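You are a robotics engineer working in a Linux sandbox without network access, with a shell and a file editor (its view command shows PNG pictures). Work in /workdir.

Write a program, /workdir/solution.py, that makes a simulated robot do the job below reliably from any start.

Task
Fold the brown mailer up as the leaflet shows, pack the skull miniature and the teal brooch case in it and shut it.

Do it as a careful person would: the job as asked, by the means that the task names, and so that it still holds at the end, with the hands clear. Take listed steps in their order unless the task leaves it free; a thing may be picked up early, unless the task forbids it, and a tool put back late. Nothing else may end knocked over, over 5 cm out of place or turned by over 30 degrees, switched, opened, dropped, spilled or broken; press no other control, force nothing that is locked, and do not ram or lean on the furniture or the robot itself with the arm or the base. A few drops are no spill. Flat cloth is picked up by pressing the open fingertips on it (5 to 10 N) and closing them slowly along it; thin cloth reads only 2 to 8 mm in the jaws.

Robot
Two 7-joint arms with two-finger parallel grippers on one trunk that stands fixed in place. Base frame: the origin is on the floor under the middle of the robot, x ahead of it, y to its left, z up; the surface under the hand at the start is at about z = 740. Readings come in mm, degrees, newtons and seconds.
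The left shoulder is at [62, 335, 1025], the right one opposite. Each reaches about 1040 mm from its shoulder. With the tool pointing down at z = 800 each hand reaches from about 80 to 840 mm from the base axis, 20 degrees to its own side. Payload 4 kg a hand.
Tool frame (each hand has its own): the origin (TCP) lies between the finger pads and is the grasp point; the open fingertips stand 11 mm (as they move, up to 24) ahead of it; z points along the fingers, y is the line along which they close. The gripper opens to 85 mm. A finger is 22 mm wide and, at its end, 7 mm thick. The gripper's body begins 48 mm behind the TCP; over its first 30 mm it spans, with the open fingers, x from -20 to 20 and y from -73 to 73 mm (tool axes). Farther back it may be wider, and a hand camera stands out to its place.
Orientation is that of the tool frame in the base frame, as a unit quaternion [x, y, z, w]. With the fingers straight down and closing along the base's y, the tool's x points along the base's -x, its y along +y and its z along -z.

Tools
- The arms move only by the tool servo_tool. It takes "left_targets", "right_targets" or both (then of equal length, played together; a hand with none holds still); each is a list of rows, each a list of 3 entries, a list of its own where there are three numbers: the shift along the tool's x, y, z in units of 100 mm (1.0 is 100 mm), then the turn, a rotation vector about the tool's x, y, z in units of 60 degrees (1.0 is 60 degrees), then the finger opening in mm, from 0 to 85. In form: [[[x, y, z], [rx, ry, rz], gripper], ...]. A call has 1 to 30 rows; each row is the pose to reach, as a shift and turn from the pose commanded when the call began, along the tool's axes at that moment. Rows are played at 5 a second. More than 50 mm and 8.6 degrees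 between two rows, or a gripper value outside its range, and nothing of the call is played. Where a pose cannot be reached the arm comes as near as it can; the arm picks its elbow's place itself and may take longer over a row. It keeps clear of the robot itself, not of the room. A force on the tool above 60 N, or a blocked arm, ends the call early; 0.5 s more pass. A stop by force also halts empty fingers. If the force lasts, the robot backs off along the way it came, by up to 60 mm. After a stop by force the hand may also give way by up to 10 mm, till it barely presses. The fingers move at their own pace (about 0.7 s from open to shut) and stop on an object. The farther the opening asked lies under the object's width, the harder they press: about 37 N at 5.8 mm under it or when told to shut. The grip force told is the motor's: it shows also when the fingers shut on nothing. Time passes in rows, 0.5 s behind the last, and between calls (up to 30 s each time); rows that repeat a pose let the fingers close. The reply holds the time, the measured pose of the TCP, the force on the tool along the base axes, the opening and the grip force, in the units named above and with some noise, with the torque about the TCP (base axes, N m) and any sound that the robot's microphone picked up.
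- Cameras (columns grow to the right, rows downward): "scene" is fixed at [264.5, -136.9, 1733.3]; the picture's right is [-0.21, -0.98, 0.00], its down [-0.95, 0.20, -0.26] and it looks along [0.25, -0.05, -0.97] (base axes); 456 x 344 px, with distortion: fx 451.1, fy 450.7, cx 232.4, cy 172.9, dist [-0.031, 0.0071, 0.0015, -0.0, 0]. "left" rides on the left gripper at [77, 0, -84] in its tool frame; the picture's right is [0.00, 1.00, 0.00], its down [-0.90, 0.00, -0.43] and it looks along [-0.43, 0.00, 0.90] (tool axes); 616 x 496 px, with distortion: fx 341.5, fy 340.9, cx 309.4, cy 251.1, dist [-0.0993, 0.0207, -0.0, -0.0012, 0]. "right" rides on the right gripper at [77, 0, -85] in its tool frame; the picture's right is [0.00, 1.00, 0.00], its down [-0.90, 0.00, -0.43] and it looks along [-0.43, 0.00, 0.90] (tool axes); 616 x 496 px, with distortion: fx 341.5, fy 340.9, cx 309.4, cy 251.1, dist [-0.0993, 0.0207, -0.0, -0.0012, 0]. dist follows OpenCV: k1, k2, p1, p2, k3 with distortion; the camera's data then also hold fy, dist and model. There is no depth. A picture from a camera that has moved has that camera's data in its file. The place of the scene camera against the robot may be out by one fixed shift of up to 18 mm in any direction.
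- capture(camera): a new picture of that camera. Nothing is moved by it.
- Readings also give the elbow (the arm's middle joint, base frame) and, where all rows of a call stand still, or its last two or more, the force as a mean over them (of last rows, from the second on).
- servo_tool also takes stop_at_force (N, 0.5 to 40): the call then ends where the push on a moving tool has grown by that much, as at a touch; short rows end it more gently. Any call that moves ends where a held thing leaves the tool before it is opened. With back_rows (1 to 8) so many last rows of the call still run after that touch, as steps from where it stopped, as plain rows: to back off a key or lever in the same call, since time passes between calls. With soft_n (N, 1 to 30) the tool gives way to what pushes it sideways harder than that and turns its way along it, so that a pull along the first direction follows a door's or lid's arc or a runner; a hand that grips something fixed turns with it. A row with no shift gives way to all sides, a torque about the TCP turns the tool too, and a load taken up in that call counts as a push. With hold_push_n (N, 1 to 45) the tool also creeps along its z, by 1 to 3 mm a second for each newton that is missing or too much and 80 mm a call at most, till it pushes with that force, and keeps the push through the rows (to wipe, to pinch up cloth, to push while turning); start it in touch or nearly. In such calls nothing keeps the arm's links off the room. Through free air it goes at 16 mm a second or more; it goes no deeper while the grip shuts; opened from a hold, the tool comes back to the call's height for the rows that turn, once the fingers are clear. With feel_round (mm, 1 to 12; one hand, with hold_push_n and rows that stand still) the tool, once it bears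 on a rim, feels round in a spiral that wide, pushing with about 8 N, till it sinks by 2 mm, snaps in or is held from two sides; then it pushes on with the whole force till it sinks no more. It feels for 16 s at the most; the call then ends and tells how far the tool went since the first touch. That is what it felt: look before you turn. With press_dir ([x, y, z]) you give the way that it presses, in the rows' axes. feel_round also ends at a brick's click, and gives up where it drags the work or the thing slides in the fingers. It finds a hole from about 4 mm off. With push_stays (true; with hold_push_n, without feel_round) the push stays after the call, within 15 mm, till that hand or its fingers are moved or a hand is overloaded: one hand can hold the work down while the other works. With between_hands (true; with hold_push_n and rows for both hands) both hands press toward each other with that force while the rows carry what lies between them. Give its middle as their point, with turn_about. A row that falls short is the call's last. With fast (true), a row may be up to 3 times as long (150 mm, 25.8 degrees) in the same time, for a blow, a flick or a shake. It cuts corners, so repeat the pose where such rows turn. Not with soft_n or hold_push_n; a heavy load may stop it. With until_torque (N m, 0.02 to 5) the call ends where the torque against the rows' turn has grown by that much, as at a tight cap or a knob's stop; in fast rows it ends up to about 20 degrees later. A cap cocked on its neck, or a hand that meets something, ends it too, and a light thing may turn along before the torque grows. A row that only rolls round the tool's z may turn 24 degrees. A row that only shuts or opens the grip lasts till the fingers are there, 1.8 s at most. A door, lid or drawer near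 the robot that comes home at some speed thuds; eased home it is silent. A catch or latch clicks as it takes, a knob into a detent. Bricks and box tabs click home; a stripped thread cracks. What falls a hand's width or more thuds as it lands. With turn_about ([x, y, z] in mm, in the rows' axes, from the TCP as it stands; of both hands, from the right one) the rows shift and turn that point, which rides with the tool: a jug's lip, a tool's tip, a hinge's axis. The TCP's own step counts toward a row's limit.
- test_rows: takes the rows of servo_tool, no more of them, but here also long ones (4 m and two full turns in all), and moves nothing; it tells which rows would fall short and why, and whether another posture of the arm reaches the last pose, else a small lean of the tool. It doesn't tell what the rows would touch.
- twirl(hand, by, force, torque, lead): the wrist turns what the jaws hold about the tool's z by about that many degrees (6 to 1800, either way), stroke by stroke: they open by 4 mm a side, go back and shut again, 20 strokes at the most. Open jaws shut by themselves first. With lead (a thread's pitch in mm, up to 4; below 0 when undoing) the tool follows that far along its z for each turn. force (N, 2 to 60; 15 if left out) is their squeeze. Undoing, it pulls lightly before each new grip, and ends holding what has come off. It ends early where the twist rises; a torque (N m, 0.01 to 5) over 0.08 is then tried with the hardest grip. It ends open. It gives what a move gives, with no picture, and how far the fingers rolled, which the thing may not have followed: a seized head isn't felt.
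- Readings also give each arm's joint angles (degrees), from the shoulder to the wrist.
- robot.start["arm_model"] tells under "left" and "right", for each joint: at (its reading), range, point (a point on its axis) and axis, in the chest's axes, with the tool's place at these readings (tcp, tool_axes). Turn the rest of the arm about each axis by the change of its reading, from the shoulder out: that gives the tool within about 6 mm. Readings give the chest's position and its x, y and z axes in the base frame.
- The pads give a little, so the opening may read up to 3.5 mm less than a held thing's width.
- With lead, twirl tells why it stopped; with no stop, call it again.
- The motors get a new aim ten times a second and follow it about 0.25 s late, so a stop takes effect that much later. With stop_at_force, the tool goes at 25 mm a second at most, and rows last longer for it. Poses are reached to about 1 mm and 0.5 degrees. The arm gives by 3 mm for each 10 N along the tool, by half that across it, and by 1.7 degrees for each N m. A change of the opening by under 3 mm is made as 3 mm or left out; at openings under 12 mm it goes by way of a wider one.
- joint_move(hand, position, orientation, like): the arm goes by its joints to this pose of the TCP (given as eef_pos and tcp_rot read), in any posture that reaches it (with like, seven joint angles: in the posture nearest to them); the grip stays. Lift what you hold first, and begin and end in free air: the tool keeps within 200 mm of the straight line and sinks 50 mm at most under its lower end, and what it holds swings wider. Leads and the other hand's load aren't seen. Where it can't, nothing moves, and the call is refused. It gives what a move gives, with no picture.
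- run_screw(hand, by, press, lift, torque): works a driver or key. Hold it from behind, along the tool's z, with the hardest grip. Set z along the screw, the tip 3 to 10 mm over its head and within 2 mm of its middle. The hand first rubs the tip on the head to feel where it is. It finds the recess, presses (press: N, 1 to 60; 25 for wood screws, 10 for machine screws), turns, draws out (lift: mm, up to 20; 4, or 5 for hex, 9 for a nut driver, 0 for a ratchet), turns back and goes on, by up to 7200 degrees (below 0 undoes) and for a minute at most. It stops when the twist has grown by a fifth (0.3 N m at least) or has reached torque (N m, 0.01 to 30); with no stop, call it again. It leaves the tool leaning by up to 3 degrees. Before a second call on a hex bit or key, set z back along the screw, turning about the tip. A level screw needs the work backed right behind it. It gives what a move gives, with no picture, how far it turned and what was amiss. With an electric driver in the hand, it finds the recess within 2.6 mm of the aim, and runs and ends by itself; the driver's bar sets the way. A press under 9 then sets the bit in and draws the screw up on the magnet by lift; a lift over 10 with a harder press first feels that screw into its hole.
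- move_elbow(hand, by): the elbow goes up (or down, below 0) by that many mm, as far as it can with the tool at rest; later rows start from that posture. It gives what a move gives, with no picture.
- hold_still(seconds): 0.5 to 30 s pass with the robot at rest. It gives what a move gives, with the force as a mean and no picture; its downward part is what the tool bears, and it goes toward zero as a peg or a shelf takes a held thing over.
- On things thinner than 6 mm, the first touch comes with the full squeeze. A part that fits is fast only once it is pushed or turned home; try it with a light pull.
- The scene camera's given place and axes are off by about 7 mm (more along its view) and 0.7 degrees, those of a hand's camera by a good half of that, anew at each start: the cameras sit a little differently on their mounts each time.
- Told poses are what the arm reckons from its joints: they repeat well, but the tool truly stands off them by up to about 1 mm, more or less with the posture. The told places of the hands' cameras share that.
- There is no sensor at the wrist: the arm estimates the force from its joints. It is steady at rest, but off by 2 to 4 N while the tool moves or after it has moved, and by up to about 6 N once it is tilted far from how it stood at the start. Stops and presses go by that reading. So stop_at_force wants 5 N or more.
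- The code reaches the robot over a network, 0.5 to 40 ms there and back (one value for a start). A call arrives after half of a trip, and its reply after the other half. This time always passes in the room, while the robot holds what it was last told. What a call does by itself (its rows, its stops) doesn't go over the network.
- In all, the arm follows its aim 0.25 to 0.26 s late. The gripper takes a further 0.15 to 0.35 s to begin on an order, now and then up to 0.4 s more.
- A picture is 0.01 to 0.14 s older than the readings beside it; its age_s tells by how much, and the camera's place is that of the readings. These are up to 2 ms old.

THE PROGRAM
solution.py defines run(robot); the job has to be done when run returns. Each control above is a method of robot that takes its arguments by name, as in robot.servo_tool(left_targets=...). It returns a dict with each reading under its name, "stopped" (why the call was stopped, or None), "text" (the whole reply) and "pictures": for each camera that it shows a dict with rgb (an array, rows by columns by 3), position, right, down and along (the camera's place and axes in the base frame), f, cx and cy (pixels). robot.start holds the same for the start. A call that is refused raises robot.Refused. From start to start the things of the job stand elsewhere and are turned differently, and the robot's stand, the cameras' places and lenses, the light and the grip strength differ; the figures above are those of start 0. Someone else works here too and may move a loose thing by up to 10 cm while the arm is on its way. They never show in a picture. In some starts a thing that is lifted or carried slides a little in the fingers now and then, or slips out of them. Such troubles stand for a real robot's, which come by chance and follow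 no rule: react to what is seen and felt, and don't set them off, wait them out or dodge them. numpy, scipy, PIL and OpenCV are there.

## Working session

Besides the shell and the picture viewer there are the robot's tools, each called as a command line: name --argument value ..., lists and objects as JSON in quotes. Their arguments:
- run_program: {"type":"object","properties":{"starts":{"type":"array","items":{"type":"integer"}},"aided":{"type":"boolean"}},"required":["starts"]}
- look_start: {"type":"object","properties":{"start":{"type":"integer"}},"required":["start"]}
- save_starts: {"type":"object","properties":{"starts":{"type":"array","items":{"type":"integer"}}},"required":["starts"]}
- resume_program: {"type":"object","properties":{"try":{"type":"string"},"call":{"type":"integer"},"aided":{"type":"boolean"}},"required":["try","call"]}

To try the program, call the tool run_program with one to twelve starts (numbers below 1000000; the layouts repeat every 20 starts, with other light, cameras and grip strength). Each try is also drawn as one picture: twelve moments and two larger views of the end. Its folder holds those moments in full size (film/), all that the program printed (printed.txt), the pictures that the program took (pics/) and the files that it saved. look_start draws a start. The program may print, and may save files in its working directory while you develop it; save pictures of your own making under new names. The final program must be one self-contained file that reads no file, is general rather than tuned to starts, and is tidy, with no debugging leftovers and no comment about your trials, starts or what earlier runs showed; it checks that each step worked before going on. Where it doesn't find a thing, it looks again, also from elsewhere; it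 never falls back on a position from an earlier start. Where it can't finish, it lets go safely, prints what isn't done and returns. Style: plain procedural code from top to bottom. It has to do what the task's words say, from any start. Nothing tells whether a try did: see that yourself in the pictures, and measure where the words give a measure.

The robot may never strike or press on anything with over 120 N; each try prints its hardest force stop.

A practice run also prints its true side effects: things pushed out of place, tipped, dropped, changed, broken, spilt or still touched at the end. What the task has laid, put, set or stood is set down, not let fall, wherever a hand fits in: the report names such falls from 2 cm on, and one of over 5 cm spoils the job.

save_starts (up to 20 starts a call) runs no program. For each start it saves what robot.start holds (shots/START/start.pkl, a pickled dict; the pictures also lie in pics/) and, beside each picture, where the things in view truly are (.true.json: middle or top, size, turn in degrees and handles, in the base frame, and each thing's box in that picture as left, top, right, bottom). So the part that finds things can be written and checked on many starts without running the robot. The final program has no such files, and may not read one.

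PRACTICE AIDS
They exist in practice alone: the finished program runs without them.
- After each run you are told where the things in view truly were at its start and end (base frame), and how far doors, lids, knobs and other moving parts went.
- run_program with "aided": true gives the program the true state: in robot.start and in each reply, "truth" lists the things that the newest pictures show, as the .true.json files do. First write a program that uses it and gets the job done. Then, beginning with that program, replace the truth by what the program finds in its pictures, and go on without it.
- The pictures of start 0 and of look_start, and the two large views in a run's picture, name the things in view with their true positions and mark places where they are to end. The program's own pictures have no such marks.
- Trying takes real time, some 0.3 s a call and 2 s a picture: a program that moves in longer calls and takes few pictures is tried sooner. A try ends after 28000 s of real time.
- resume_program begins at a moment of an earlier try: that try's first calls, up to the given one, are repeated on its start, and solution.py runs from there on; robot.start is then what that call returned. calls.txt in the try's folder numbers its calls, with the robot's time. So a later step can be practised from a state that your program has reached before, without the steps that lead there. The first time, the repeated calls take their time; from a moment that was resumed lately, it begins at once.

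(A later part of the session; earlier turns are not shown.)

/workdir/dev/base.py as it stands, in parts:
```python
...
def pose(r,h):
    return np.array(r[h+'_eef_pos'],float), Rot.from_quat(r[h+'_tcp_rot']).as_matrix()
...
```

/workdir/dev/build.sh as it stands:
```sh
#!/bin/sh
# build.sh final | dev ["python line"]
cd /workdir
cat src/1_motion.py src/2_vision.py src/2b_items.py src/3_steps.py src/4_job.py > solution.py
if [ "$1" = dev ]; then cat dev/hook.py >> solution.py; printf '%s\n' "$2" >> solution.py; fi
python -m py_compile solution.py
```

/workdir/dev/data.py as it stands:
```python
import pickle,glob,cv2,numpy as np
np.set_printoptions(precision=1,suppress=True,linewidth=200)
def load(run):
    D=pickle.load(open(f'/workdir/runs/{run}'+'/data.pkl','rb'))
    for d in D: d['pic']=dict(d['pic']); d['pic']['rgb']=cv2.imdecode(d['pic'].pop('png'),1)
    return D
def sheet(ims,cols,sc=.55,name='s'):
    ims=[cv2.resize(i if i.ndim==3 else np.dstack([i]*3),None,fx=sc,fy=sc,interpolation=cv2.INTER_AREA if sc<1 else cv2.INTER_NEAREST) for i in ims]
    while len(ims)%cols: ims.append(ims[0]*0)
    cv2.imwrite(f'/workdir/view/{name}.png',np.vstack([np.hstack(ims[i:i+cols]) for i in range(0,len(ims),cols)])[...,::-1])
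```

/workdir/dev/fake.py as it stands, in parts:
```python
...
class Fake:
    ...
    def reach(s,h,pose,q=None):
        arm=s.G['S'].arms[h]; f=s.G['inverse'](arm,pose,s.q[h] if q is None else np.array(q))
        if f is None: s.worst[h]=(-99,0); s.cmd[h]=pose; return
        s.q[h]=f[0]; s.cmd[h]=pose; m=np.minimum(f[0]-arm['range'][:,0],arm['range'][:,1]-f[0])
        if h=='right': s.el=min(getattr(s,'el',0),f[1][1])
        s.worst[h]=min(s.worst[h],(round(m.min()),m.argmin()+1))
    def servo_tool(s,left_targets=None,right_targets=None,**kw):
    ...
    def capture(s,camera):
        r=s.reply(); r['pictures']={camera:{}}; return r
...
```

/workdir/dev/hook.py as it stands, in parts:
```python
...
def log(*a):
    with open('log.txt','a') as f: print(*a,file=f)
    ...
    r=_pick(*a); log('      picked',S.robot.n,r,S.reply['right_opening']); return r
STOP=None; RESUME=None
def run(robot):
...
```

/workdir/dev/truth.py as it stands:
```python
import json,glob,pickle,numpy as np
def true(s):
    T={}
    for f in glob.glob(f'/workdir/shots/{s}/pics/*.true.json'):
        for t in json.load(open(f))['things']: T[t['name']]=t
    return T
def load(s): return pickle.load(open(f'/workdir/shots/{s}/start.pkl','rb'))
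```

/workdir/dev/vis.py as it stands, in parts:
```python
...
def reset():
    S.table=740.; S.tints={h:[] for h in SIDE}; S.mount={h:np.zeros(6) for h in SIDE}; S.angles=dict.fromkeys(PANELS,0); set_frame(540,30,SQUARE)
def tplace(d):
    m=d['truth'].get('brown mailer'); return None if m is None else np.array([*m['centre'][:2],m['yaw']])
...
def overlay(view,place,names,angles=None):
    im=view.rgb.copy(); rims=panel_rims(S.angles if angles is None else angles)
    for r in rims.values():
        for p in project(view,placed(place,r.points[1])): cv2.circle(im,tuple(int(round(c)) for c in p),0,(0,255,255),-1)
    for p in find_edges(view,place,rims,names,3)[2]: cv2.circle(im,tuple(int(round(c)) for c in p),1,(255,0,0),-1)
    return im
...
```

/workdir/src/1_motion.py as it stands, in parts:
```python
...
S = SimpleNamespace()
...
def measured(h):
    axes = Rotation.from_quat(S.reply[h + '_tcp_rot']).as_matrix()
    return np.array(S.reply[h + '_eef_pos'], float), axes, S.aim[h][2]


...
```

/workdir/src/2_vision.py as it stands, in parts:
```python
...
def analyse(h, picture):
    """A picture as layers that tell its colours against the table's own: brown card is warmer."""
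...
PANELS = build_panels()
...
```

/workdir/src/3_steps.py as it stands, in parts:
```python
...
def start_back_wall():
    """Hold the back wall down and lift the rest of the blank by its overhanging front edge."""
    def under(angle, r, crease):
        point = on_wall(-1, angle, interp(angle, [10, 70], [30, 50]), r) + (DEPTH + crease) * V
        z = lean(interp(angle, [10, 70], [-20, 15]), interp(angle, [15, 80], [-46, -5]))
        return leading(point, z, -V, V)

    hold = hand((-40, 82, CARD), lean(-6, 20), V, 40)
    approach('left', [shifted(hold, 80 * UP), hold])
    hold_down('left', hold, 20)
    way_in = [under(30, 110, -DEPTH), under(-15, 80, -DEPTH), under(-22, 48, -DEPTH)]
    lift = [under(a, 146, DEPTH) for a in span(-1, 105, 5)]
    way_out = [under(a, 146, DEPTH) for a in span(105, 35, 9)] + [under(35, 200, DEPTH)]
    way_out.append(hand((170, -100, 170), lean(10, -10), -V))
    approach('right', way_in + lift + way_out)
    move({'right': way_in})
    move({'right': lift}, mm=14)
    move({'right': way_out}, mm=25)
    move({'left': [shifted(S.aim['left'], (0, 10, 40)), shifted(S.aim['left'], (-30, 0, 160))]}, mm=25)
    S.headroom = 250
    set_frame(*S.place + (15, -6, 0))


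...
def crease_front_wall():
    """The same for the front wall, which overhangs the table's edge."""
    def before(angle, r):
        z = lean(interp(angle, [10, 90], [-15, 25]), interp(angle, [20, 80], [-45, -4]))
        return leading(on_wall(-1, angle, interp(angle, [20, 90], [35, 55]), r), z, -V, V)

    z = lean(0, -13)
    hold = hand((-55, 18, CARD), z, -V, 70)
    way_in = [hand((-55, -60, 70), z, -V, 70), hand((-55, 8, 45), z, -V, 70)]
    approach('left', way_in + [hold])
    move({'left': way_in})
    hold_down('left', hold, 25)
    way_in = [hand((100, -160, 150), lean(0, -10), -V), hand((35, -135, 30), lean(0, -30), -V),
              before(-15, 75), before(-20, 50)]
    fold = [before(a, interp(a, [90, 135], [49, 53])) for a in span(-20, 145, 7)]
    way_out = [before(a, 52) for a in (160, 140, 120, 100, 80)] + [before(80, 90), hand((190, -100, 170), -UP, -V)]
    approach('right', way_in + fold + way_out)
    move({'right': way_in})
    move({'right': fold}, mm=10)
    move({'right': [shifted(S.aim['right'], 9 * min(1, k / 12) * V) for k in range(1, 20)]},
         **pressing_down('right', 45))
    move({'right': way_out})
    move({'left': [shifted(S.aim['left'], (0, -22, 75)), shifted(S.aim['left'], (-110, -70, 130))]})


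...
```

```bash
cd /workdir; python - <<'E'
p='/workdir/dev/fake.py'; s=open(p).read()
s=s.replace("        s.worst[h]=min(","        if m.min()<3 and os.environ.get('V'):\n            import traceback; print('\\n   LOW',h,f[0].round(),pose[0].round(),[x.name for x in traceback.extract_stack()[-8:-2]],end=' ')\n        s.worst[h]=min(")
open(p,'w').write(s)
E
V=1 python dev/dry.py 6 | head -50 | cut -c1-200
```

```text
## 6 < l:6(j7) r:32(j7) J | 
    J r [-35.  21. -49. 100.  29.  72. 157.] [-15.  19. -23. 100.  73.  26. 136.] 
    J r [-15.  19. -23. 100.  73.  26. 136.] [  5.  17.   4. 101. 117. -20. 115.] 
    J r [  5.  17.   4. 101. 117. -20. 115.] [ 25.  15.  30. 101. 161. -66.  94.] < r:14(j5) Jrrr z995 x737 y-431..-200 | 
    J r [ 50.  24.  68. 102. 157. -70.  25.] [  8.  22.  11. 101. 100. -17.  86.] 
    J r [  8.  22.  11. 101. 100. -17.  86.] [-33.  20. -45.  99.  44.  37. 148.] 
   LOW right [-101.  -12.  -98.  116.  -27.   56.  195.] [ 396. -223.  992.] ['fold_back_wall', 'hold_flap', 'approach', 'withdraw', 'move', 'play'] 
   LOW right [-116.  -17. -106.  111.  -32.   60.  204.] [ 431. -239.  995.] ['fold_back_wall', 'hold_flap', 'approach', 'withdraw', 'move', 'play'] 
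   LOW right [-127.  -22. -110.  105.  -36.   64.  209.] [ 467. -254.  997.] ['fold_back_wall', 'hold_flap', 'approach', 'withdraw', 'move', 'play'] 
   LOW right [-135.  -26. -113.   99.  -40.   68.  212.] [ 503. -270.  999.] ['fold_back_wall', 'hold_flap', 'approach', 'withdraw', 'move', 'play'] 
   LOW right [-78. -12. -60. 100.  24.  22. 178.] [ 573. -495. 1296.] ['attempt', 'attempt', 'fold_back_wall', 'hold_flap', 'approach', 'change_posture'] 
    J r [-135.  -26. -113.   99.  -40.   68.  212.] [-78. -12. -60. 100.  24.  22. 178.] 
    J r [-78. -12. -60. 100.  24.  22. 178.] [-21.   3.  -8. 101.  88. -24. 143.] 
    J r [-21.   3.  -8. 101.  88. -24. 143.] [ 36.  17.  45. 102. 152. -71. 109.] 
    J l [ 6. 16. -6. 99. -8. 84. -9.] [-23.  21. -45.  98.  -1.  51. -19.] fbw l:6(j7) r:-37(j7) Jrrrrrl z980 x743 y-498..227 | 
    J r [ 36.  17.  45. 102. 152. -70. 109.] [ 13.  18.  15. 101. 108. -28. 127.] 
    J r [ 13.  18.  15. 101. 108. -28. 127.] [-10.  19. -15. 100.  63.  15. 144.] 
    J r [-10.  19. -15. 100.  63.  15. 144.] [-33.  20. -45.  99.  19.  57. 162.] 
   LOW right [ 49.  10.  37. 114. 173. -58.  -9.] [ 379. -229.  962.] ['inspect', 'look', 'approach', 'withdraw', 'move', 'play'] 
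   LOW right [ 50.   8.  37. 111. 175. -63. -11.] [ 379. -229.  990.] ['inspect', 'look', 'approach', 'withdraw', 'move', 'play'] 
   LOW right [ 44.  10.  39. 109. 173. -64.  -3.] [ 403. -260.  990.] ['inspect', 'look', 'approach', 'withdraw', 'move', 'play'] 
    J r [ 33.  16.  42. 102. 168. -66.  13.] [ 25.  15.  30. 101. 151. -70.  16.] ffw l:21(j6) r:0(j5) Jrrrr z989 x738 y-381..-183 | 
    J r [ 25.  15.  30. 101. 150. -70.  16.] [ 24.  15.  30. 101. 159. -68. 103.] dfe l:43(j6) r:15(j5) Jr z997 x450 y-259..-216 | 
    J l [-38.  51. -96.  98.  41.  72. 119.] [-25.  39. -69.  98.  69.  24.  83.] 
    J l [-25.  39. -69.  98.  69.  24.  83.] [-13.  28. -42.  99.  97. -24.  48.] 
    J l [-13.  28. -42.  99.  97. -24.  48.] [ -1.  16. -15.  99. 125. -72.  12.] tel l:16(j4) Jlll z1002 x668 y-49..151 | 
    J l [-35.  30. -68.  98.  12.  60. 147.] [ -8.  26. -31.  99.  59.  17. 131.] 
    J l [ -8.  26. -31.  99.  59.  17. 131.] [ 18.  22.   7. 100. 106. -26. 115.] 
    J l [ 18.  22.   7. 100. 106. -26. 115.] [ 45.  18.  45. 101. 153. -69.  99.] ter l:22(j5) r:13(j4) Jlll z986 x724 y70..201 | sbw r:13(j6) J | lsr l:39(j4) r:17(j5) J | lsl l:22(j5) r:16(j5) J | p
    J r [ 48.  22.  65. 102. 152. -67.  25.] [  1.  14.  -0. 100. 106. -82. -67.] 
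    J l [ 61.  27.  74. 101. 145. -76.  22.] [ 22.  15.  15. 100. 100. -77. -68.] blf l:17(j6) r:19(j5) Jrl z991 x476 y-295..213 | 
    J l [ 30.  16.  25. 100. 151. -66.   6.] [ 27.  16.  21. 100.  99. -22. -28.] 
    J l [ 27.  16.  21. 100.  99. -22. -28.] [ 25.  15.  18. 100.  47.  22. -62.] 
    J l [ 25.  15.  18. 100.  47.  22. -62.] [ 22.  15.  15. 100.  -4.  65. -96.] s l:16(j7) r:19(j5) Jlll z990 x730 y87..347 | The mailer is folded, packed and shut.
t 549 cpu 8
```

```bash
cd /workdir; sed -i 's/hand((170, -100, 170), lean(10, -10), -V)/hand((170, -50, 190), lean(10, -10), -V)/; s/hand((190, -100, 170), -UP, -V)/hand((190, -60, 170), -UP, -V)/' src/3_steps.py; python dev/dry.py 6 14 | sed -E 's/ z[0-9]+ x[0-9]+ y[-0-9.]+//g; s/ wall [0-9]+//g'
python - <<'E'
p='/workdir/dev/hook.py'; s=open(p).read()
s=s.replace("STOP=None; RESUME=None","""_set=set_down
def set_down(name,pose,gap):
    S.robot.capture(camera='right'); t=S.robot.truth.get(name); p,R,_=measured('right')
    if t: log('      in hand',S.robot.n,R.T@(np.array(t['centre'])-p),'tilt',t.get('tilt'),'yaw',t['yaw'])
    _set(name,pose,gap)
STOP=None; RESUME=None""")
open(p,'w').write(s)
E
dev/build.sh dev
```

```text
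## 6 < l:6(j7) r:32(j7) J | < r:14(j5) Jrrr | fbw l:6(j7) r:11(j4) Jrrrrrl | ffw l:21(j6) r:4(j5) Jrrrr | dfe l:43(j6) r:15(j5) Jr | tel l:16(j4) Jlll | ter l:22(j5) r:13(j4) Jlll | sbw r:13(j6) J | lsr l:39(j4) r:17(j5) J | lsl l:22(j5) r:16(j5) J | pt r:17(j5) J | ps r:14(j5) J | blf l:17(j6) r:19(j5) Jrl | s l:16(j7) r:19(j5) Jlll | The mailer is folded, packed and shut.
t 546 cpu 8

## 14 < l:6(j7) r:18(j7) Jrr | < r:16(j7) J | fbw l:6(j7) r:9(j7) Jrrrrrl | ffw l:24(j6) r:4(j5) Jrrrr | dfe l:44(j7) r:15(j5) Jr | tel l:16(j4) Jlll | ter l:22(j5) r:13(j4) Jlll | sbw r:13(j6) J | lsr l:39(j4) r:17(j5) J | lsl l:22(j5) r:16(j5) J | pt r:26(j6) J | ps r:14(j5) J | blf l:17(j6) r:19(j5) Jrl | s l:16(j7) r:19(j5) Jlll | The mailer is folded, packed and shut.
t 576 cpu 9
```

run_program --starts '[0,2,5,12]' --aided true

```text
start 0: the program ran to its end; ended at 277 s after 160 calls; force stops 1, the hardest at 60 N; side effects: none; picture: runs/050_start0/film.png
truly, at the start (base frame, mm): brown mailer middle [529.0, -17.0, 741.0], turned -72.0 degrees; skull miniature middle [589.0, -281.0, 748.0], turned -102.0 degrees; brown mailer inside top [533.0, -16.0, 743.0], turned -72.0 degrees; teal brooch case middle [492.0, -378.0, 748.0], turned -57.0 degrees; brown mailer left front ear middle [422.0, 56.0, 741.0], turned to -0.0 degrees (shut 90.0, open 0.0); brown mailer left outer wall middle [494.0, 90.0, 741.0], turned to -0.0 degrees (shut 90.0, open 0.0); brown mailer left wall top middle [484.0, 121.0, 741.0], turned to -0.0 degrees (shut 90.0, open 0.0); brown mailer front wall middle [453.0, -42.0, 741.0], turned to 0.0 degrees (shut 90.0, open 0.0); brown mailer left inner wall middle [475.0, 151.0, 741.0], turned to -0.0 degrees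 (shut 90.0, open 0.0); brown mailer left back ear middle [573.0, 105.0, 741.0], turned to 0.0 degrees (shut 90.0, open 0.0); brown mailer back wall middle [606.0, 8.0, 741.0], turned to -0.0 degrees (shut 90.0, open 0.0); leaflet middle [758.0, -356.0, 873.0], turned -90.0 degrees; brown mailer right front ear middle [486.0, -139.0, 741.0], turned to -0.0 degrees (shut 90.0, open 0.0); brown mailer right outer wall middle [564.0, -124.0, 741.0], turned to -0.0 degrees (shut 90.0, open 0.0); brown mailer left lid wing middle [652.0, 121.0, 741.0], turned to 0.0 degrees (shut 90.0, open 0.0); brown mailer lid middle [681.0, 32.0, 741.0], turned to -0.0 degrees (shut 90.0, open 0.0)
truly, at the end (base frame, mm): brown mailer middle [475.0, 18.0, 741.0], turned -84.0 degrees; skull miniature middle [588.0, -329.0, 748.0], turned -90.0 degrees; brown mailer inside top [479.0, 18.0, 743.0], turned -84.0 degrees; teal brooch case middle [492.0, -378.0, 748.0], turned -57.0 degrees; brown mailer left lid wing middle [599.0, 124.0, 812.0], turned to 0.6 degrees (shut 90.0, open 0.0); brown mailer left back ear middle [537.0, 127.0, 760.0], turned to 0.6 degrees (shut 90.0, open 0.0); brown mailer left inner wall middle [458.0, 193.0, 742.0], turned to 0.0 degrees (shut 90.0, open 0.0); brown mailer right inner wall middle [492.0, -158.0, 742.0], turned to -0.1 degrees (shut 90.0, open 0.0); brown mailer tuck flap middle [665.0, 37.0, 860.0], turned to 0.2 degrees (shut 90.0, open 0.0); brown mailer left wall top middle [461.0, 162.0, 742.0], turned to 0.0 degrees (shut 90.0, open 0.0); brown mailer left outer wall middle [464.0, 130.0, 742.0], turned to 0.2 degrees (shut 90.0, open 0.0); brown mailer lid middle [608.0, 31.0, 811.0], turned to -0.1 degrees (shut 90.0, open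 0.0); brown mailer right wall top middle [489.0, -126.0, 742.0], turned to -0.6 degrees (shut 90.0, open 0.0); press platen middle [598.0, 305.0, 761.0], turned 0.0 degrees; brown mailer right front ear middle [406.0, -92.0, 742.0], turned to 0.0 degrees (shut 90.0, open 0.0); brown mailer right outer wall middle [486.0, -94.0, 742.0], turned to 0.4 degrees (shut 90.0, open 0.0)
truly, parts that move: brown mailer left front ear turns from 90 (shut) to 0 (open) degrees: -0 at the start, -0 to 0.1 on the way, 0.1 at the end; brown mailer left outer wall turns from 90 (shut) to 0 (open) degrees: -0 at the start, -0 to 1.8 on the way, 0.2 at the end; brown mailer left wall top turns from 90 (shut) to 0 (open) degrees: -0 at the start, -0 to -0 on the way, 0 at the end; brown mailer front wall turns from 90 (shut) to 0 (open) degrees: 0 at the start, 0 to 11.6 on the way, 1 at the end; brown mailer left inner wall turns from 90 (shut) to 0 (open) degrees: -0 at the start, -0 to -0 on the way, 0 at the end; brown mailer left back ear turns from 90 (shut) to 0 (open) degrees: 0 at the start, 0 to 0.6 on the way, 0.6 at the end; brown mailer back wall turns from 90 (shut) to 0 (open) degrees: -0 at the start, -0 to 96.1 on the way, 40.4 at the end; brown mailer right front ear turns from 90 (shut) to 0 (open) degrees: -0 at the start, -0 to -0 on the way, 0 at the end
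Trouble: the back wall stayed flat
Trouble: the back wall stayed flat
Trouble: the arm was stopped: stopped in row 1 (right hand): the force on the tool passed its limit at 60 N (the readings are from after the stop); the commanded pose is now the measured one
Not done: fold the back wall, fold the front wall, draw the mailer from the edge, fold the left ears, fold the right ears, stand the back wall upright, lock the right side, lock the left side, pack the teal brooch case, pack the skull miniature, bend the flaps of the lid, shut the lid.

start 2: the program ran to its end; ended at 627 s after 306 calls; force stops 0; side effects: none; picture: runs/050_start2/film.png
truly, at the start (base frame, mm): brown mailer middle [530.0, 126.0, 741.0], turned -93.0 degrees; skull miniature middle [478.0, -167.0, 748.0], turned -86.0 degrees; brown mailer inside top [534.0, 126.0, 743.0], turned -93.0 degrees; teal brooch case middle [535.0, -252.0, 748.0], turned -50.0 degrees; brown mailer left outer wall middle [537.0, 238.0, 741.0], turned to -0.0 degrees (shut 90.0, open 0.0); brown mailer left front ear middle [457.0, 233.0, 741.0], turned to -0.0 degrees (shut 90.0, open 0.0); brown mailer front wall middle [450.0, 131.0, 741.0], turned to 0.0 degrees (shut 90.0, open 0.0); brown mailer left wall top middle [539.0, 271.0, 741.0], turned to -0.0 degrees (shut 90.0, open 0.0); brown mailer left back ear middle [615.0, 224.0, 741.0], turned to 0.0 degrees (shut 90.0, open 0.0); brown mailer back wall middle [611.0, 121.0, 741.0], turned to -0.0 degrees (shut 90.0, open 0.0); brown mailer left inner wall middle [541.0, 302.0, 741.0], turned to -0.0 degrees (shut 90.0, open 0.0); brown mailer right front ear middle [445.0, 28.0, 741.0], turned to -0.0 degrees (shut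 90.0, open 0.0); brown mailer right outer wall middle [524.0, 14.0, 741.0], turned to -0.0 degrees (shut 90.0, open 0.0); brown mailer right back ear middle [603.0, 19.0, 741.0], turned to 0.0 degrees (shut 90.0, open 0.0); brown mailer left lid wing middle [695.0, 209.0, 741.0], turned to 0.0 degrees (shut 90.0, open 0.0); brown mailer lid middle [689.0, 117.0, 741.0], turned to -0.0 degrees (shut 90.0, open 0.0)
truly, at the end (base frame, mm): brown mailer right wall top middle [509.0, 1.0, 799.0], turned to 90.7 degrees (shut 90.0, open 0.0); brown mailer left wall top middle [515.0, 162.0, 799.0], turned to 93.8 degrees (shut 90.0, open 0.0); brown mailer right lid wing middle [511.0, 15.0, 777.0], turned to 103.3 degrees (shut 90.0, open 0.0); brown mailer right outer wall middle [509.0, -2.0, 771.0], turned to 89.5 degrees (shut 90.0, open 0.0); brown mailer right inner wall middle [509.0, 5.0, 771.0], turned to 88.6 degrees (shut 90.0, open 0.0); brown mailer lid middle [513.0, 82.0, 798.0], turned to 91.0 degrees (shut 90.0, open 0.0); brown mailer left lid wing middle [516.0, 150.0, 777.0], turned to 98.8 degrees (shut 90.0, open 0.0); brown mailer left outer wall middle [515.0, 165.0, 771.0], turned to 89.5 degrees (shut 90.0, open 0.0); brown mailer left inner wall middle [515.0, 158.0, 771.0], turned to 85.5 degrees (shut 90.0, open 0.0); brown mailer left front ear middle [486.0, 163.0, 769.0], turned to 89.4 degrees (shut 90.0, open 0.0); brown mailer back wall middle [563.0, 80.0, 771.0], turned to 91.1 degrees (shut 90.0, open 0.0); brown mailer tuck flap middle [463.0, 83.0, 770.0], turned to 88.5 degrees (shut 90.0, open 0.0); brown mailer front wall middle [460.0, 84.0, 770.0], turned to 89.3 degrees (shut 90.0, open 0.0); press platen middle [598.0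, 405.0, 761.0], turned 0.0 degrees; leaflet middle [783.0, -247.0, 873.0], turned -90.0 degrees
truly, parts that move: brown mailer left outer wall turns from 90 (shut) to 0 (open) degrees: -0 at the start, -0.2 to 90.3 on the way, 89.5 at the end; brown mailer left front ear turns from 90 (shut) to 0 (open) degrees: -0 at the start, -66.9 to 169.5 on the way, 89.4 at the end; brown mailer front wall turns from 90 (shut) to 0 (open) degrees: 0 at the start, 0 to 157.6 on the way, 89.3 at the end; brown mailer left wall top turns from 90 (shut) to 0 (open) degrees: -0 at the start, -0.2 to 94 on the way, 93.8 at the end; brown mailer left back ear turns from 90 (shut) to 0 (open) degrees: 0 at the start, -78.8 to 164.5 on the way, 89.5 at the end; brown mailer back wall turns from 90 (shut) to 0 (open) degrees: -0 at the start, -0 to 164.7 on the way, 91.1 at the end; brown mailer left inner wall turns from 90 (shut) to 0 (open) degrees: -0 at the start, -0.1 to 100.1 on the way, 85.5 at the end; brown mailer right front ear turns from 90 (shut) to 0 (open) degrees: -0 at the start, -55.2 to 171.4 on the way, 89.4 at the end
check failed: fold the back wall
The mailer is folded, packed and shut.

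start 5: the program ran to its end; ended at 388 s after 228 calls; force stops 0; side effects: none; picture: runs/050_start5/film.png
truly, at the start (base frame, mm): brown mailer middle [527.0, 42.0, 741.0], turned -57.0 degrees; skull miniature middle [568.0, -224.0, 748.0], turned -106.0 degrees; brown mailer inside top [531.0, 45.0, 743.0], turned -57.0 degrees; teal brooch case middle [479.0, -192.0, 748.0], turned 63.0 degrees; brown mailer left back ear middle [538.0, 171.0, 741.0], turned to 0.0 degrees (shut 90.0, open 0.0); brown mailer left outer wall middle [466.0, 137.0, 741.0], turned to -0.0 degrees (shut 90.0, open 0.0); brown mailer back wall middle [595.0, 87.0, 741.0], turned to -0.0 degrees (shut 90.0, open 0.0); brown mailer left wall top middle [448.0, 164.0, 741.0], turned to -0.0 degrees (shut 90.0, open 0.0); brown mailer left lid wing middle [610.0, 208.0, 741.0], turned to 0.0 degrees (shut 90.0, open 0.0); brown mailer left inner wall middle [431.0, 190.0, 741.0], turned to -0.0 degrees (shut 90.0, open 0.0); brown mailer left front ear middle [405.0, 85.0, 741.0], turned to -0.0 degrees (shut 90.0, open 0.0); brown mailer lid middle [661.0, 130.0, 741.0], turned to -0.0 degrees (shut 90.0, open 0.0); brown mailer front wall middle [460.0, -1.0, 741.0], turned to 0.0 degrees (shut 90.0, open 0.0); brown mailer right back ear middle [650.0, 0.0, 741.0], turned to 0.0 degrees (shut 90.0, open 0.0); brown mailer right outer wall middle [589.0, -52.0, 741.0], turned to -0.0 degrees (shut 90.0, open 0.0); brown mailer right lid wing middle [712.0, 52.0, 741.0], turned to 0.0 degrees (shut 90.0, open 0.0)
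truly, at the end (base frame, mm): brown mailer middle [487.0, 58.0, 778.0], turned -87.0 degrees; skull miniature middle [589.0, -369.0, 748.0], turned -90.0 degrees; brown mailer inside top [491.0, 58.0, 776.0], turned -87.0 degrees; teal brooch case middle [489.0, -309.0, 748.0], turned 0.0 degrees; brown mailer right front ear middle [435.0, -47.0, 833.0], turned to 0.0 degrees (shut 90.0, open 0.0); brown mailer right inner wall middle [494.0, -118.0, 776.0], turned to -0.7 degrees (shut 90.0, open 0.0); brown mailer left front ear middle [426.0, 157.0, 832.0], turned to 0.0 degrees (shut 90.0, open 0.0); brown mailer right wall top middle [494.0, -87.0, 777.0], turned to -1.5 degrees (shut 90.0, open 0.0); brown mailer right outer wall middle [493.0, -55.0, 778.0], turned to -0.5 degrees (shut 90.0, open 0.0); brown mailer left inner wall middle [479.0, 234.0, 778.0], turned to -0.0 degrees (shut 90.0, open 0.0); brown mailer left wall top middle [481.0, 203.0, 778.0], turned to -0.0 degrees (shut 90.0, open 0.0); brown mailer left outer wall middle [482.0, 170.0, 778.0], turned to 0.4 degrees (shut 90.0, open 0.0); brown mailer front wall middle [430.0, 55.0, 833.0], turned to 0.9 degrees (shut 90.0, open 0.0); brown mailer right back ear middle [557.0, -41.0, 743.0], turned to 1.2 degrees (shut 90.0, open 0.0); brown mailer left back ear middle [547.0, 163.0, 742.0], turned to 0.7 degrees (shut 90.0, open 0.0); press platen middle [598.0, 355.0, 761.0], turned 0.0 degrees
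truly, parts that move: brown mailer left back ear turns from 90 (shut) to 0 (open) degrees: 0 at the start, -0.3 to 0.7 on the way, 0.7 at the end; brown mailer left outer wall turns from 90 (shut) to 0 (open) degrees: -0 at the start, -0 to 1.7 on the way, 0.4 at the end; brown mailer back wall turns from 90 (shut) to 0 (open) degrees: -0 at the start, -0 to 96.9 on the way, 43.3 at the end; brown mailer left wall top turns from 90 (shut) to 0 (open) degrees: -0 at the start, -0 to -0 on the way, -0 at the end; brown mailer left lid wing turns from 90 (shut) to 0 (open) degrees: 0 at the start, 0 to 0.6 on the way, 0.5 at the end; brown mailer left inner wall turns from 90 (shut) to 0 (open) degrees: -0 at the start, -0 to -0 on the way, -0 at the end; brown mailer left front ear turns from 90 (shut) to 0 (open) degrees: -0 at the start, -0 to -0 on the way, 0 at the end; brown mailer lid turns from 90 (shut) to 0 (open) degrees: -0 at the start, -0.5 to 0.6 on the way, 0.2 at the end
Trouble: the back wall stayed flat
Trouble: the back wall stayed flat
Trouble: the back wall stayed flat
Not done: fold the back wall, fold the front wall, draw the mailer from the edge, fold the left ears, fold the right ears, stand the back wall upright, lock the right side, lock the left side, pack the teal brooch case, pack the skull miniature, bend the flaps of the lid, shut the lid.

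start 12: the program ran to its end; ended at 376 s after 204 calls; force stops 0; side effects: none; picture: runs/050_start12/film.png
truly, at the start (base frame, mm): brown mailer middle [593.0, 97.0, 741.0], turned 153.0 degrees; skull miniature middle [555.0, -234.0, 748.0], turned -17.0 degrees; brown mailer inside top [592.0, 93.0, 743.0], turned 153.0 degrees; teal brooch case middle [462.0, -343.0, 748.0], turned -7.0 degrees; brown mailer right front ear middle [538.0, 214.0, 741.0], turned to -0.0 degrees (shut 90.0, open 0.0); brown mailer right wall top middle [464.0, 163.0, 741.0], turned to -0.0 degrees (shut 90.0, open 0.0); brown mailer right outer wall middle [493.0, 148.0, 741.0], turned to -0.0 degrees (shut 90.0, open 0.0); brown mailer right inner wall middle [436.0, 177.0, 741.0], turned to -0.0 degrees (shut 90.0, open 0.0); brown mailer front wall middle [630.0, 168.0, 741.0], turned to 0.0 degrees (shut 90.0, open 0.0); brown mailer right back ear middle [466.0, 73.0, 741.0], turned to 0.0 degrees (shut 90.0, open 0.0); press platen middle [598.0, 355.0, 761.0], turned 0.0 degrees; brown mailer back wall middle [557.0, 25.0, 741.0], turned to -0.0 degrees (shut 90.0, open 0.0); brown mailer right lid wing middle [438.0, -3.0, 741.0], turned to 0.0 degrees (shut 90.0, open 0.0); brown mailer tuck flap middle [487.0, -112.0, 741.0], turned to -0.0 degrees (shut 90.0, open 0.0); brown mailer left front ear middle [721.0, 121.0, 741.0], turned to -0.0 degrees (shut 90.0, open 0.0); brown mailer left outer wall middle [694.0, 46.0, 741.0], turned to -0.0 degrees (shut 90.0, open 0.0)
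truly, at the end (base frame, mm): brown mailer middle [477.0, 62.0, 741.0], turned -88.0 degrees; skull miniature middle [510.0, -249.0, 748.0], turned -37.0 degrees; brown mailer inside top [481.0, 62.0, 743.0], turned -88.0 degrees; teal brooch case middle [462.0, -343.0, 748.0], turned -7.0 degrees; brown mailer left lid wing middle [603.0, 160.0, 817.0], turned to 0.8 degrees (shut 90.0, open 0.0); brown mailer right inner wall middle [484.0, -114.0, 742.0], turned to -0.4 degrees (shut 90.0, open 0.0); brown mailer right lid wing middle [610.0, -26.0, 816.0], turned to 0.4 degrees (shut 90.0, open 0.0); brown mailer right wall top middle [483.0, -82.0, 742.0], turned to -0.3 degrees (shut 90.0, open 0.0); brown mailer right back ear middle [552.0, -37.0, 761.0], turned to 0.7 degrees (shut 90.0, open 0.0); brown mailer right outer wall middle [482.0, -50.0, 742.0], turned to 0.4 degrees (shut 90.0, open 0.0); brown mailer left back ear middle [545.0, 167.0, 761.0], turned to 1.0 degrees (shut 90.0, open 0.0); brown mailer left inner wall middle [471.0, 238.0, 743.0], turned to 0.4 degrees (shut 90.0, open 0.0); brown mailer left wall top middle [472.0, 207.0, 742.0], turned to 0.5 degrees (shut 90.0, open 0.0); leaflet middle [697.0, -202.0, 873.0], turned -127.0 degrees; brown mailer right front ear middle [402.0, -43.0, 742.0], turned to 0.1 degrees (shut 90.0, open 0.0); brown mailer left outer wall middle [473.0, 175.0, 742.0], turned to 0.6 degrees (shut 90.0, open 0.0)
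truly, parts that move: brown mailer right front ear turns from 90 (shut) to 0 (open) degrees: -0 at the start, -0 to 0.1 on the way, 0.1 at the end; brown mailer right wall top turns from 90 (shut) to 0 (open) degrees: -0 at the start, -3.8 to -0 on the way, -0.3 at the end; brown mailer right outer wall turns from 90 (shut) to 0 (open) degrees: -0 at the start, -1.4 to 0.4 on the way, 0.4 at the end; brown mailer right inner wall turns from 90 (shut) to 0 (open) degrees: -0 at the start, -1.2 to 0.2 on the way, -0.4 at the end; brown mailer front wall turns from 90 (shut) to 0 (open) degrees: 0 at the start, -0.3 to 11.9 on the way, 1 at the end; brown mailer right back ear turns from 90 (shut) to 0 (open) degrees: 0 at the start, 0 to 0.7 on the way, 0.7 at the end; brown mailer back wall turns from 90 (shut) to 0 (open) degrees: -0 at the start, -0 to 96.7 on the way, 43.8 at the end; brown mailer right lid wing turns from 90 (shut) to 0 (open) degrees: 0 at the start, 0 to 0.5 on the way, 0.4 at the end
Trouble: the back wall stayed flat
Trouble: the back wall stayed flat
Trouble: the back wall stayed flat
Not done: fold the back wall, fold the front wall, draw the mailer from the edge, fold the left ears, fold the right ears, stand the back wall upright, lock the right side, lock the left side, pack the teal brooch case, pack the skull miniature, bend the flaps of the lid, shut the lid.
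```

```bash
cd /workdir; cat runs/050_start2/log.txt | cut -c1-140; for s in 0 12; do echo "### $s"; sed -n '/== fold the back/,$p' runs/050_start$s/log.txt | cut -c1-170 | head -24; done; python - <<'E'
import sys; sys.path.insert(0,'dev')
from vis import *
import truth; print(truth.true(12).get('leaflet'))
ims=[]
for s in (0,2,5,12):
    D=[d for d in load(f'050_start{s}') if d['angles']['back wall']==39][:1]+[d for d in load(f'050_start{s}') if d['angles']['back wall']==91][:1]
    for d in D:
        reset(); S.mount=d['mount']; S.tints[d['h']]=d['tints']; v=analyse(d['h'],d['pic']); S.angles=d['angles']
        ims.append(overlay(v,d['place'],PANELS)); print(s,d['n'],d['place'],tplace(d))
sheet(ims,3,.8)
E
```

```text
== find the mailer call 0 t 0.0 clock 0
    [531.  124.5 -93.4] [ 1.  -1.5 -0.4] [1992] edge 418.0 lane 80
== make room for the mailer call 23 t 35.6 clock 54
      27 skull 260 1.51 0.41 [ 478.5 -167.    93. ] [ 0.5  0.  -1. ]
      27 teal  260 1.44 1.54 [ 535.1 -252.7   40. ] [ 0.1 -0.7  0. ]
      32 skull 20 1.37 [ 477.5 -167.    93. ] [-0.5 -0.  -1. ]
      34 skull 20 0.97 [ 477.  -167.1   93. ] [-1.  -0.1 -1. ]
      picked 38 True 50.0
      in hand 40 [-1.  -0.2 20. ] tilt 0 yaw -90.0
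      49 skull 260 1.30 1.48 [ 493.5 -360.5   90. ] [0.5 0.5 0. ]
      49 teal  260 1.43 1.53 [ 534.7 -253.    40. ] [-0.3 -1.   0. ]
== fold the back wall call 49 t 67.7 clock 107
    61 [464.2  80.  -90.1] [ 0.2  0.  -0.1] [118, 118] 
    82 [484.2  69.9 -86.3] [-0.8  1.9 -0.3] [40, 40] BW=24/38
    91 [486.9  68.1 -86.4] [ 0.9  1.1 -0.4] [69, 69] BW=38/39
  FAILED 91
    99 [486.6  68.  -86.5] [ 0.6  1.  -0.5] [66, 69] BW=38/39
    107 [491.3  67.7 -87.5] [ 0.3  0.7 -0.5] [70, 70] BW=104/92
== fold the front wall call 107 t 199.8 clock 360
    130 [493.3  67.1 -86.7] [1.3 0.1 0.3] [225, 226] FW=90/89 BW=90/90
== draw the mailer from the edge call 130 t 254.8 clock 459
    138 [511.9  80.9 -89.8] [1.9 0.9 0.2] [98, 98] 
== fold the left ears call 138 t 270.1 clock 483
    150 [512.9  80.4 -89.8] [2.9 0.4 0.2] [100, 100] BW=80/80 LFE=78/86 LBE=90/83
== fold the right ears call 150 t 305.4 clock 614
      156 skull 260 1.61 1.53 [ 492.5 -359.5   90. ] [-0.5  1.5  0. ]
      156 teal  260 1.49 1.42 [ 534.1 -252.3   39. ] [-0.9 -0.3 -1. ]
    158 [510.8  78.3 -90.1] [ 0.8 -1.7 -0.1] [133, 133] 
    173 [511.6  78.2 -90.3] [ 0.6 -1.8 -0.3] [89, 89] BW=80/79 RFE=92/91 RBE=84/81
== stand the back wall upright call 173 t 362.5 clock 759
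    179 [510.7  78.1 -90.2] [-0.3 -1.9 -0.2] [100, 92] BW=92/91
== lock the right side call 179 t 374.3 clock 796
  ! 186 ['heard: click']
    192 [511.8  79.8 -90.1] [ 0.8 -0.2 -0.1] [79, 75] ROW=90/nan
== lock the left side call 192 t 402.0 clock 881
  ! 204 ['heard: click']
    214 [513.   79.1 -90.4] [ 1.  -0.9 -0.4] [225, 230] LOW=90/90
== pack the teal brooch case call 214 t 450.0 clock 999
      218 skull 260 1.56 1.52 [ 493.  -359.5   90. ] [0.  1.5 0. ]
      218 teal  260 1.56 1.42 [ 534.  -252.2   40. ] [-1.  -0.2  0. ]
      221 teal  20 1.38 [ 534. -253.   40.] [-1. -1.  0.]
      223 teal  20 1.07 [ 533.2 -254.3   41. ] [-1.8 -2.3  1. ]
      picked 227 True 44.8
      in hand 230 [-3.2 -0.1 21.2] tilt 12 yaw -91.0
      236 skull 55 0.29 None ([493.0, -361.0, 748.0], -90.0)
      236 skull 55 0.42 None ([493.0, -361.0, 748.0], -90.0)
      236 teal  55 1.67 [518.5 111.1  -1. ] [-0.5 -0.9  0. ]
== pack the skull miniature call 236 t 476.8 clock 1032
      240 skull 260 1.30 1.51 [ 493.5 -360.5   90. ] [0.5 0.5 0. ]
      243 skull 20 1.37 [ 492.5 -361.    90. ] [-0.5  0.   0. ]
      245 skull 20 1.16 [ 492. -361.   90.] [-1.  0.  0.]
      picked 249 True 50.0
      in hand 252 [-1.4 -0.5 19.3] tilt 12 yaw -90.0
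      258 skull 55 1.68 [517.   46.6  90. ] [ 0.  -0.4  0. ]
      258 teal  55 1.67 [518.5 115.1   0. ] [-0.5 -0.9  0. ]
== bend the flaps of the lid call 258 t 504.9 clock 1070
    286 [513.9  83.4 -91.9] [ 0.9 -0.6  0.1] [210, 207] L=-4/-1 TF=50/48 LW=98/99 RW=102/103
== shut the lid call 286 t 576.7 clock 1222
    292 [514.4  83.7 -92. ] [ 1.4 -0.3 -0. ] [103, 99] 
    306 [513.3  80.8 -92.1] [ 1.3 -1.2 -0.1] [186, 189] L=90/91 TF=90/88
end t 627.3 clock 1301
### 0
== fold the back wall call 47 t 61.3 clock 101
    61 [505.7   9.1 -89.7] [-0.3  3.1  0.3] [169, 169] 
    72 [462.9  20.1 -89.9] [-1.1  2.1  0.1] [131, 131] 
    95 [480.4  13.6 -88.4] [-5.6  4.6 -0.4] [46, 46] BW=12/39
  TROUBLE 95 the back wall stayed flat
    103 [480.7  10.5 -88.1] [-0.3  2.5 -0.1] [88, 88] 
    114 [464.2  24.4 -89.6] [-10.8   7.4   0.4] [31, 31] 
    136 [474.8  12.7 -87.3] [-9.2  4.7 -0.3] [35, 35] BW=8/42
  TROUBLE 136 the back wall stayed flat
    144 [476.2   9.  -85.7] [-0.8  2.   0.3] [72, 72] 
  ! 146 ['stops so far: 1, the hardest at 60 N', 'stopped in row 1 (right hand): the force on the tool passed its limit at 60 N (the readings are from after the stop); th
  TROUBLE 146 the arm was stopped: stopped in row 1 (right hand): the force on the tool passed its limit at 60 N (the readings are from after the stop); the commanded pos
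  ! 147 ['stops so far: 1, the hardest at 60 N']
  ! 148 ['stops so far: 1, the hardest at 60 N']
  ! 149 ['stops so far: 1, the hardest at 60 N']
  ! 150 ['stops so far: 1, the hardest at 60 N']
  ! 151 ['stops so far: 1, the hardest at 60 N']
  ! 152 ['stops so far: 1, the hardest at 60 N']
  ! 153 ['stops so far: 1, the hardest at 60 N']
    154 [474.6  20.2 -84.3] [-0.4  2.2 -0.3] [67, 67] 
  ! 155 ['stops so far: 1, the hardest at 60 N']
  ! 156 ['stops so far: 1, the hardest at 60 N']
  ! 157 ['stops so far: 1, the hardest at 60 N']
  ! 158 ['stops so far: 1, the hardest at 60 N']
### 12
== fold the back wall call 49 t 70.0 clock 108
    61 [582.6 114.3 178.3] [-0.4  1.3  0.3] [12, 156] 
    72 [ 487.8  105.1 -131.9] [-0.2  2.1  0.1] [142, 142] 
    86 [480.9  72.7 -90.3] [-1.1  2.7 -0.3] [154, 154] 
    97 [461.7  72.8 -90.2] [-1.3  2.8 -0.2] [124, 123] 
    118 [475.4  68.1 -89. ] [-8.6  6.1 -0. ] [38, 38] BW=8/39
  TROUBLE 118 the back wall stayed flat
    126 [475.4  63.8 -88. ] [-1.6  2.8 -0. ] [79, 79] 
    149 [484.3  61.  -85.5] [-9.7  6.  -0.5] [41, 42] BW=4/36
  TROUBLE 149 the back wall stayed flat
    157 [484.1  59.7 -85.5] [-7.9  4.7 -0.5] [43, 43] 
    168 [462.7  77.6 -90.6] [-8.3  7.6 -0.6] [31, 31] 
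    190 [475.6  68.8 -89.4] [-8.4  5.8 -0.4] [41, 41] BW=12/44
  TROUBLE 190 the back wall stayed flat
    198 [475.7  64.8 -87.7] [-1.3  2.8  0.3] [81, 81] 
end t 375.6 clock 671
None
0 95 [477.9  14.1 -89.9] [486.   9. -88.]
2 82 [479.2  74.  -90.1] [485.  68. -86.]
2 91 [484.2  69.9 -86.3] [486.  67. -86.]
5 142 [477.3  59.7 -90. ] [483.  57. -87.]
12 118 [476.7  66.8 -90.2] [484.  62. -89.]
```

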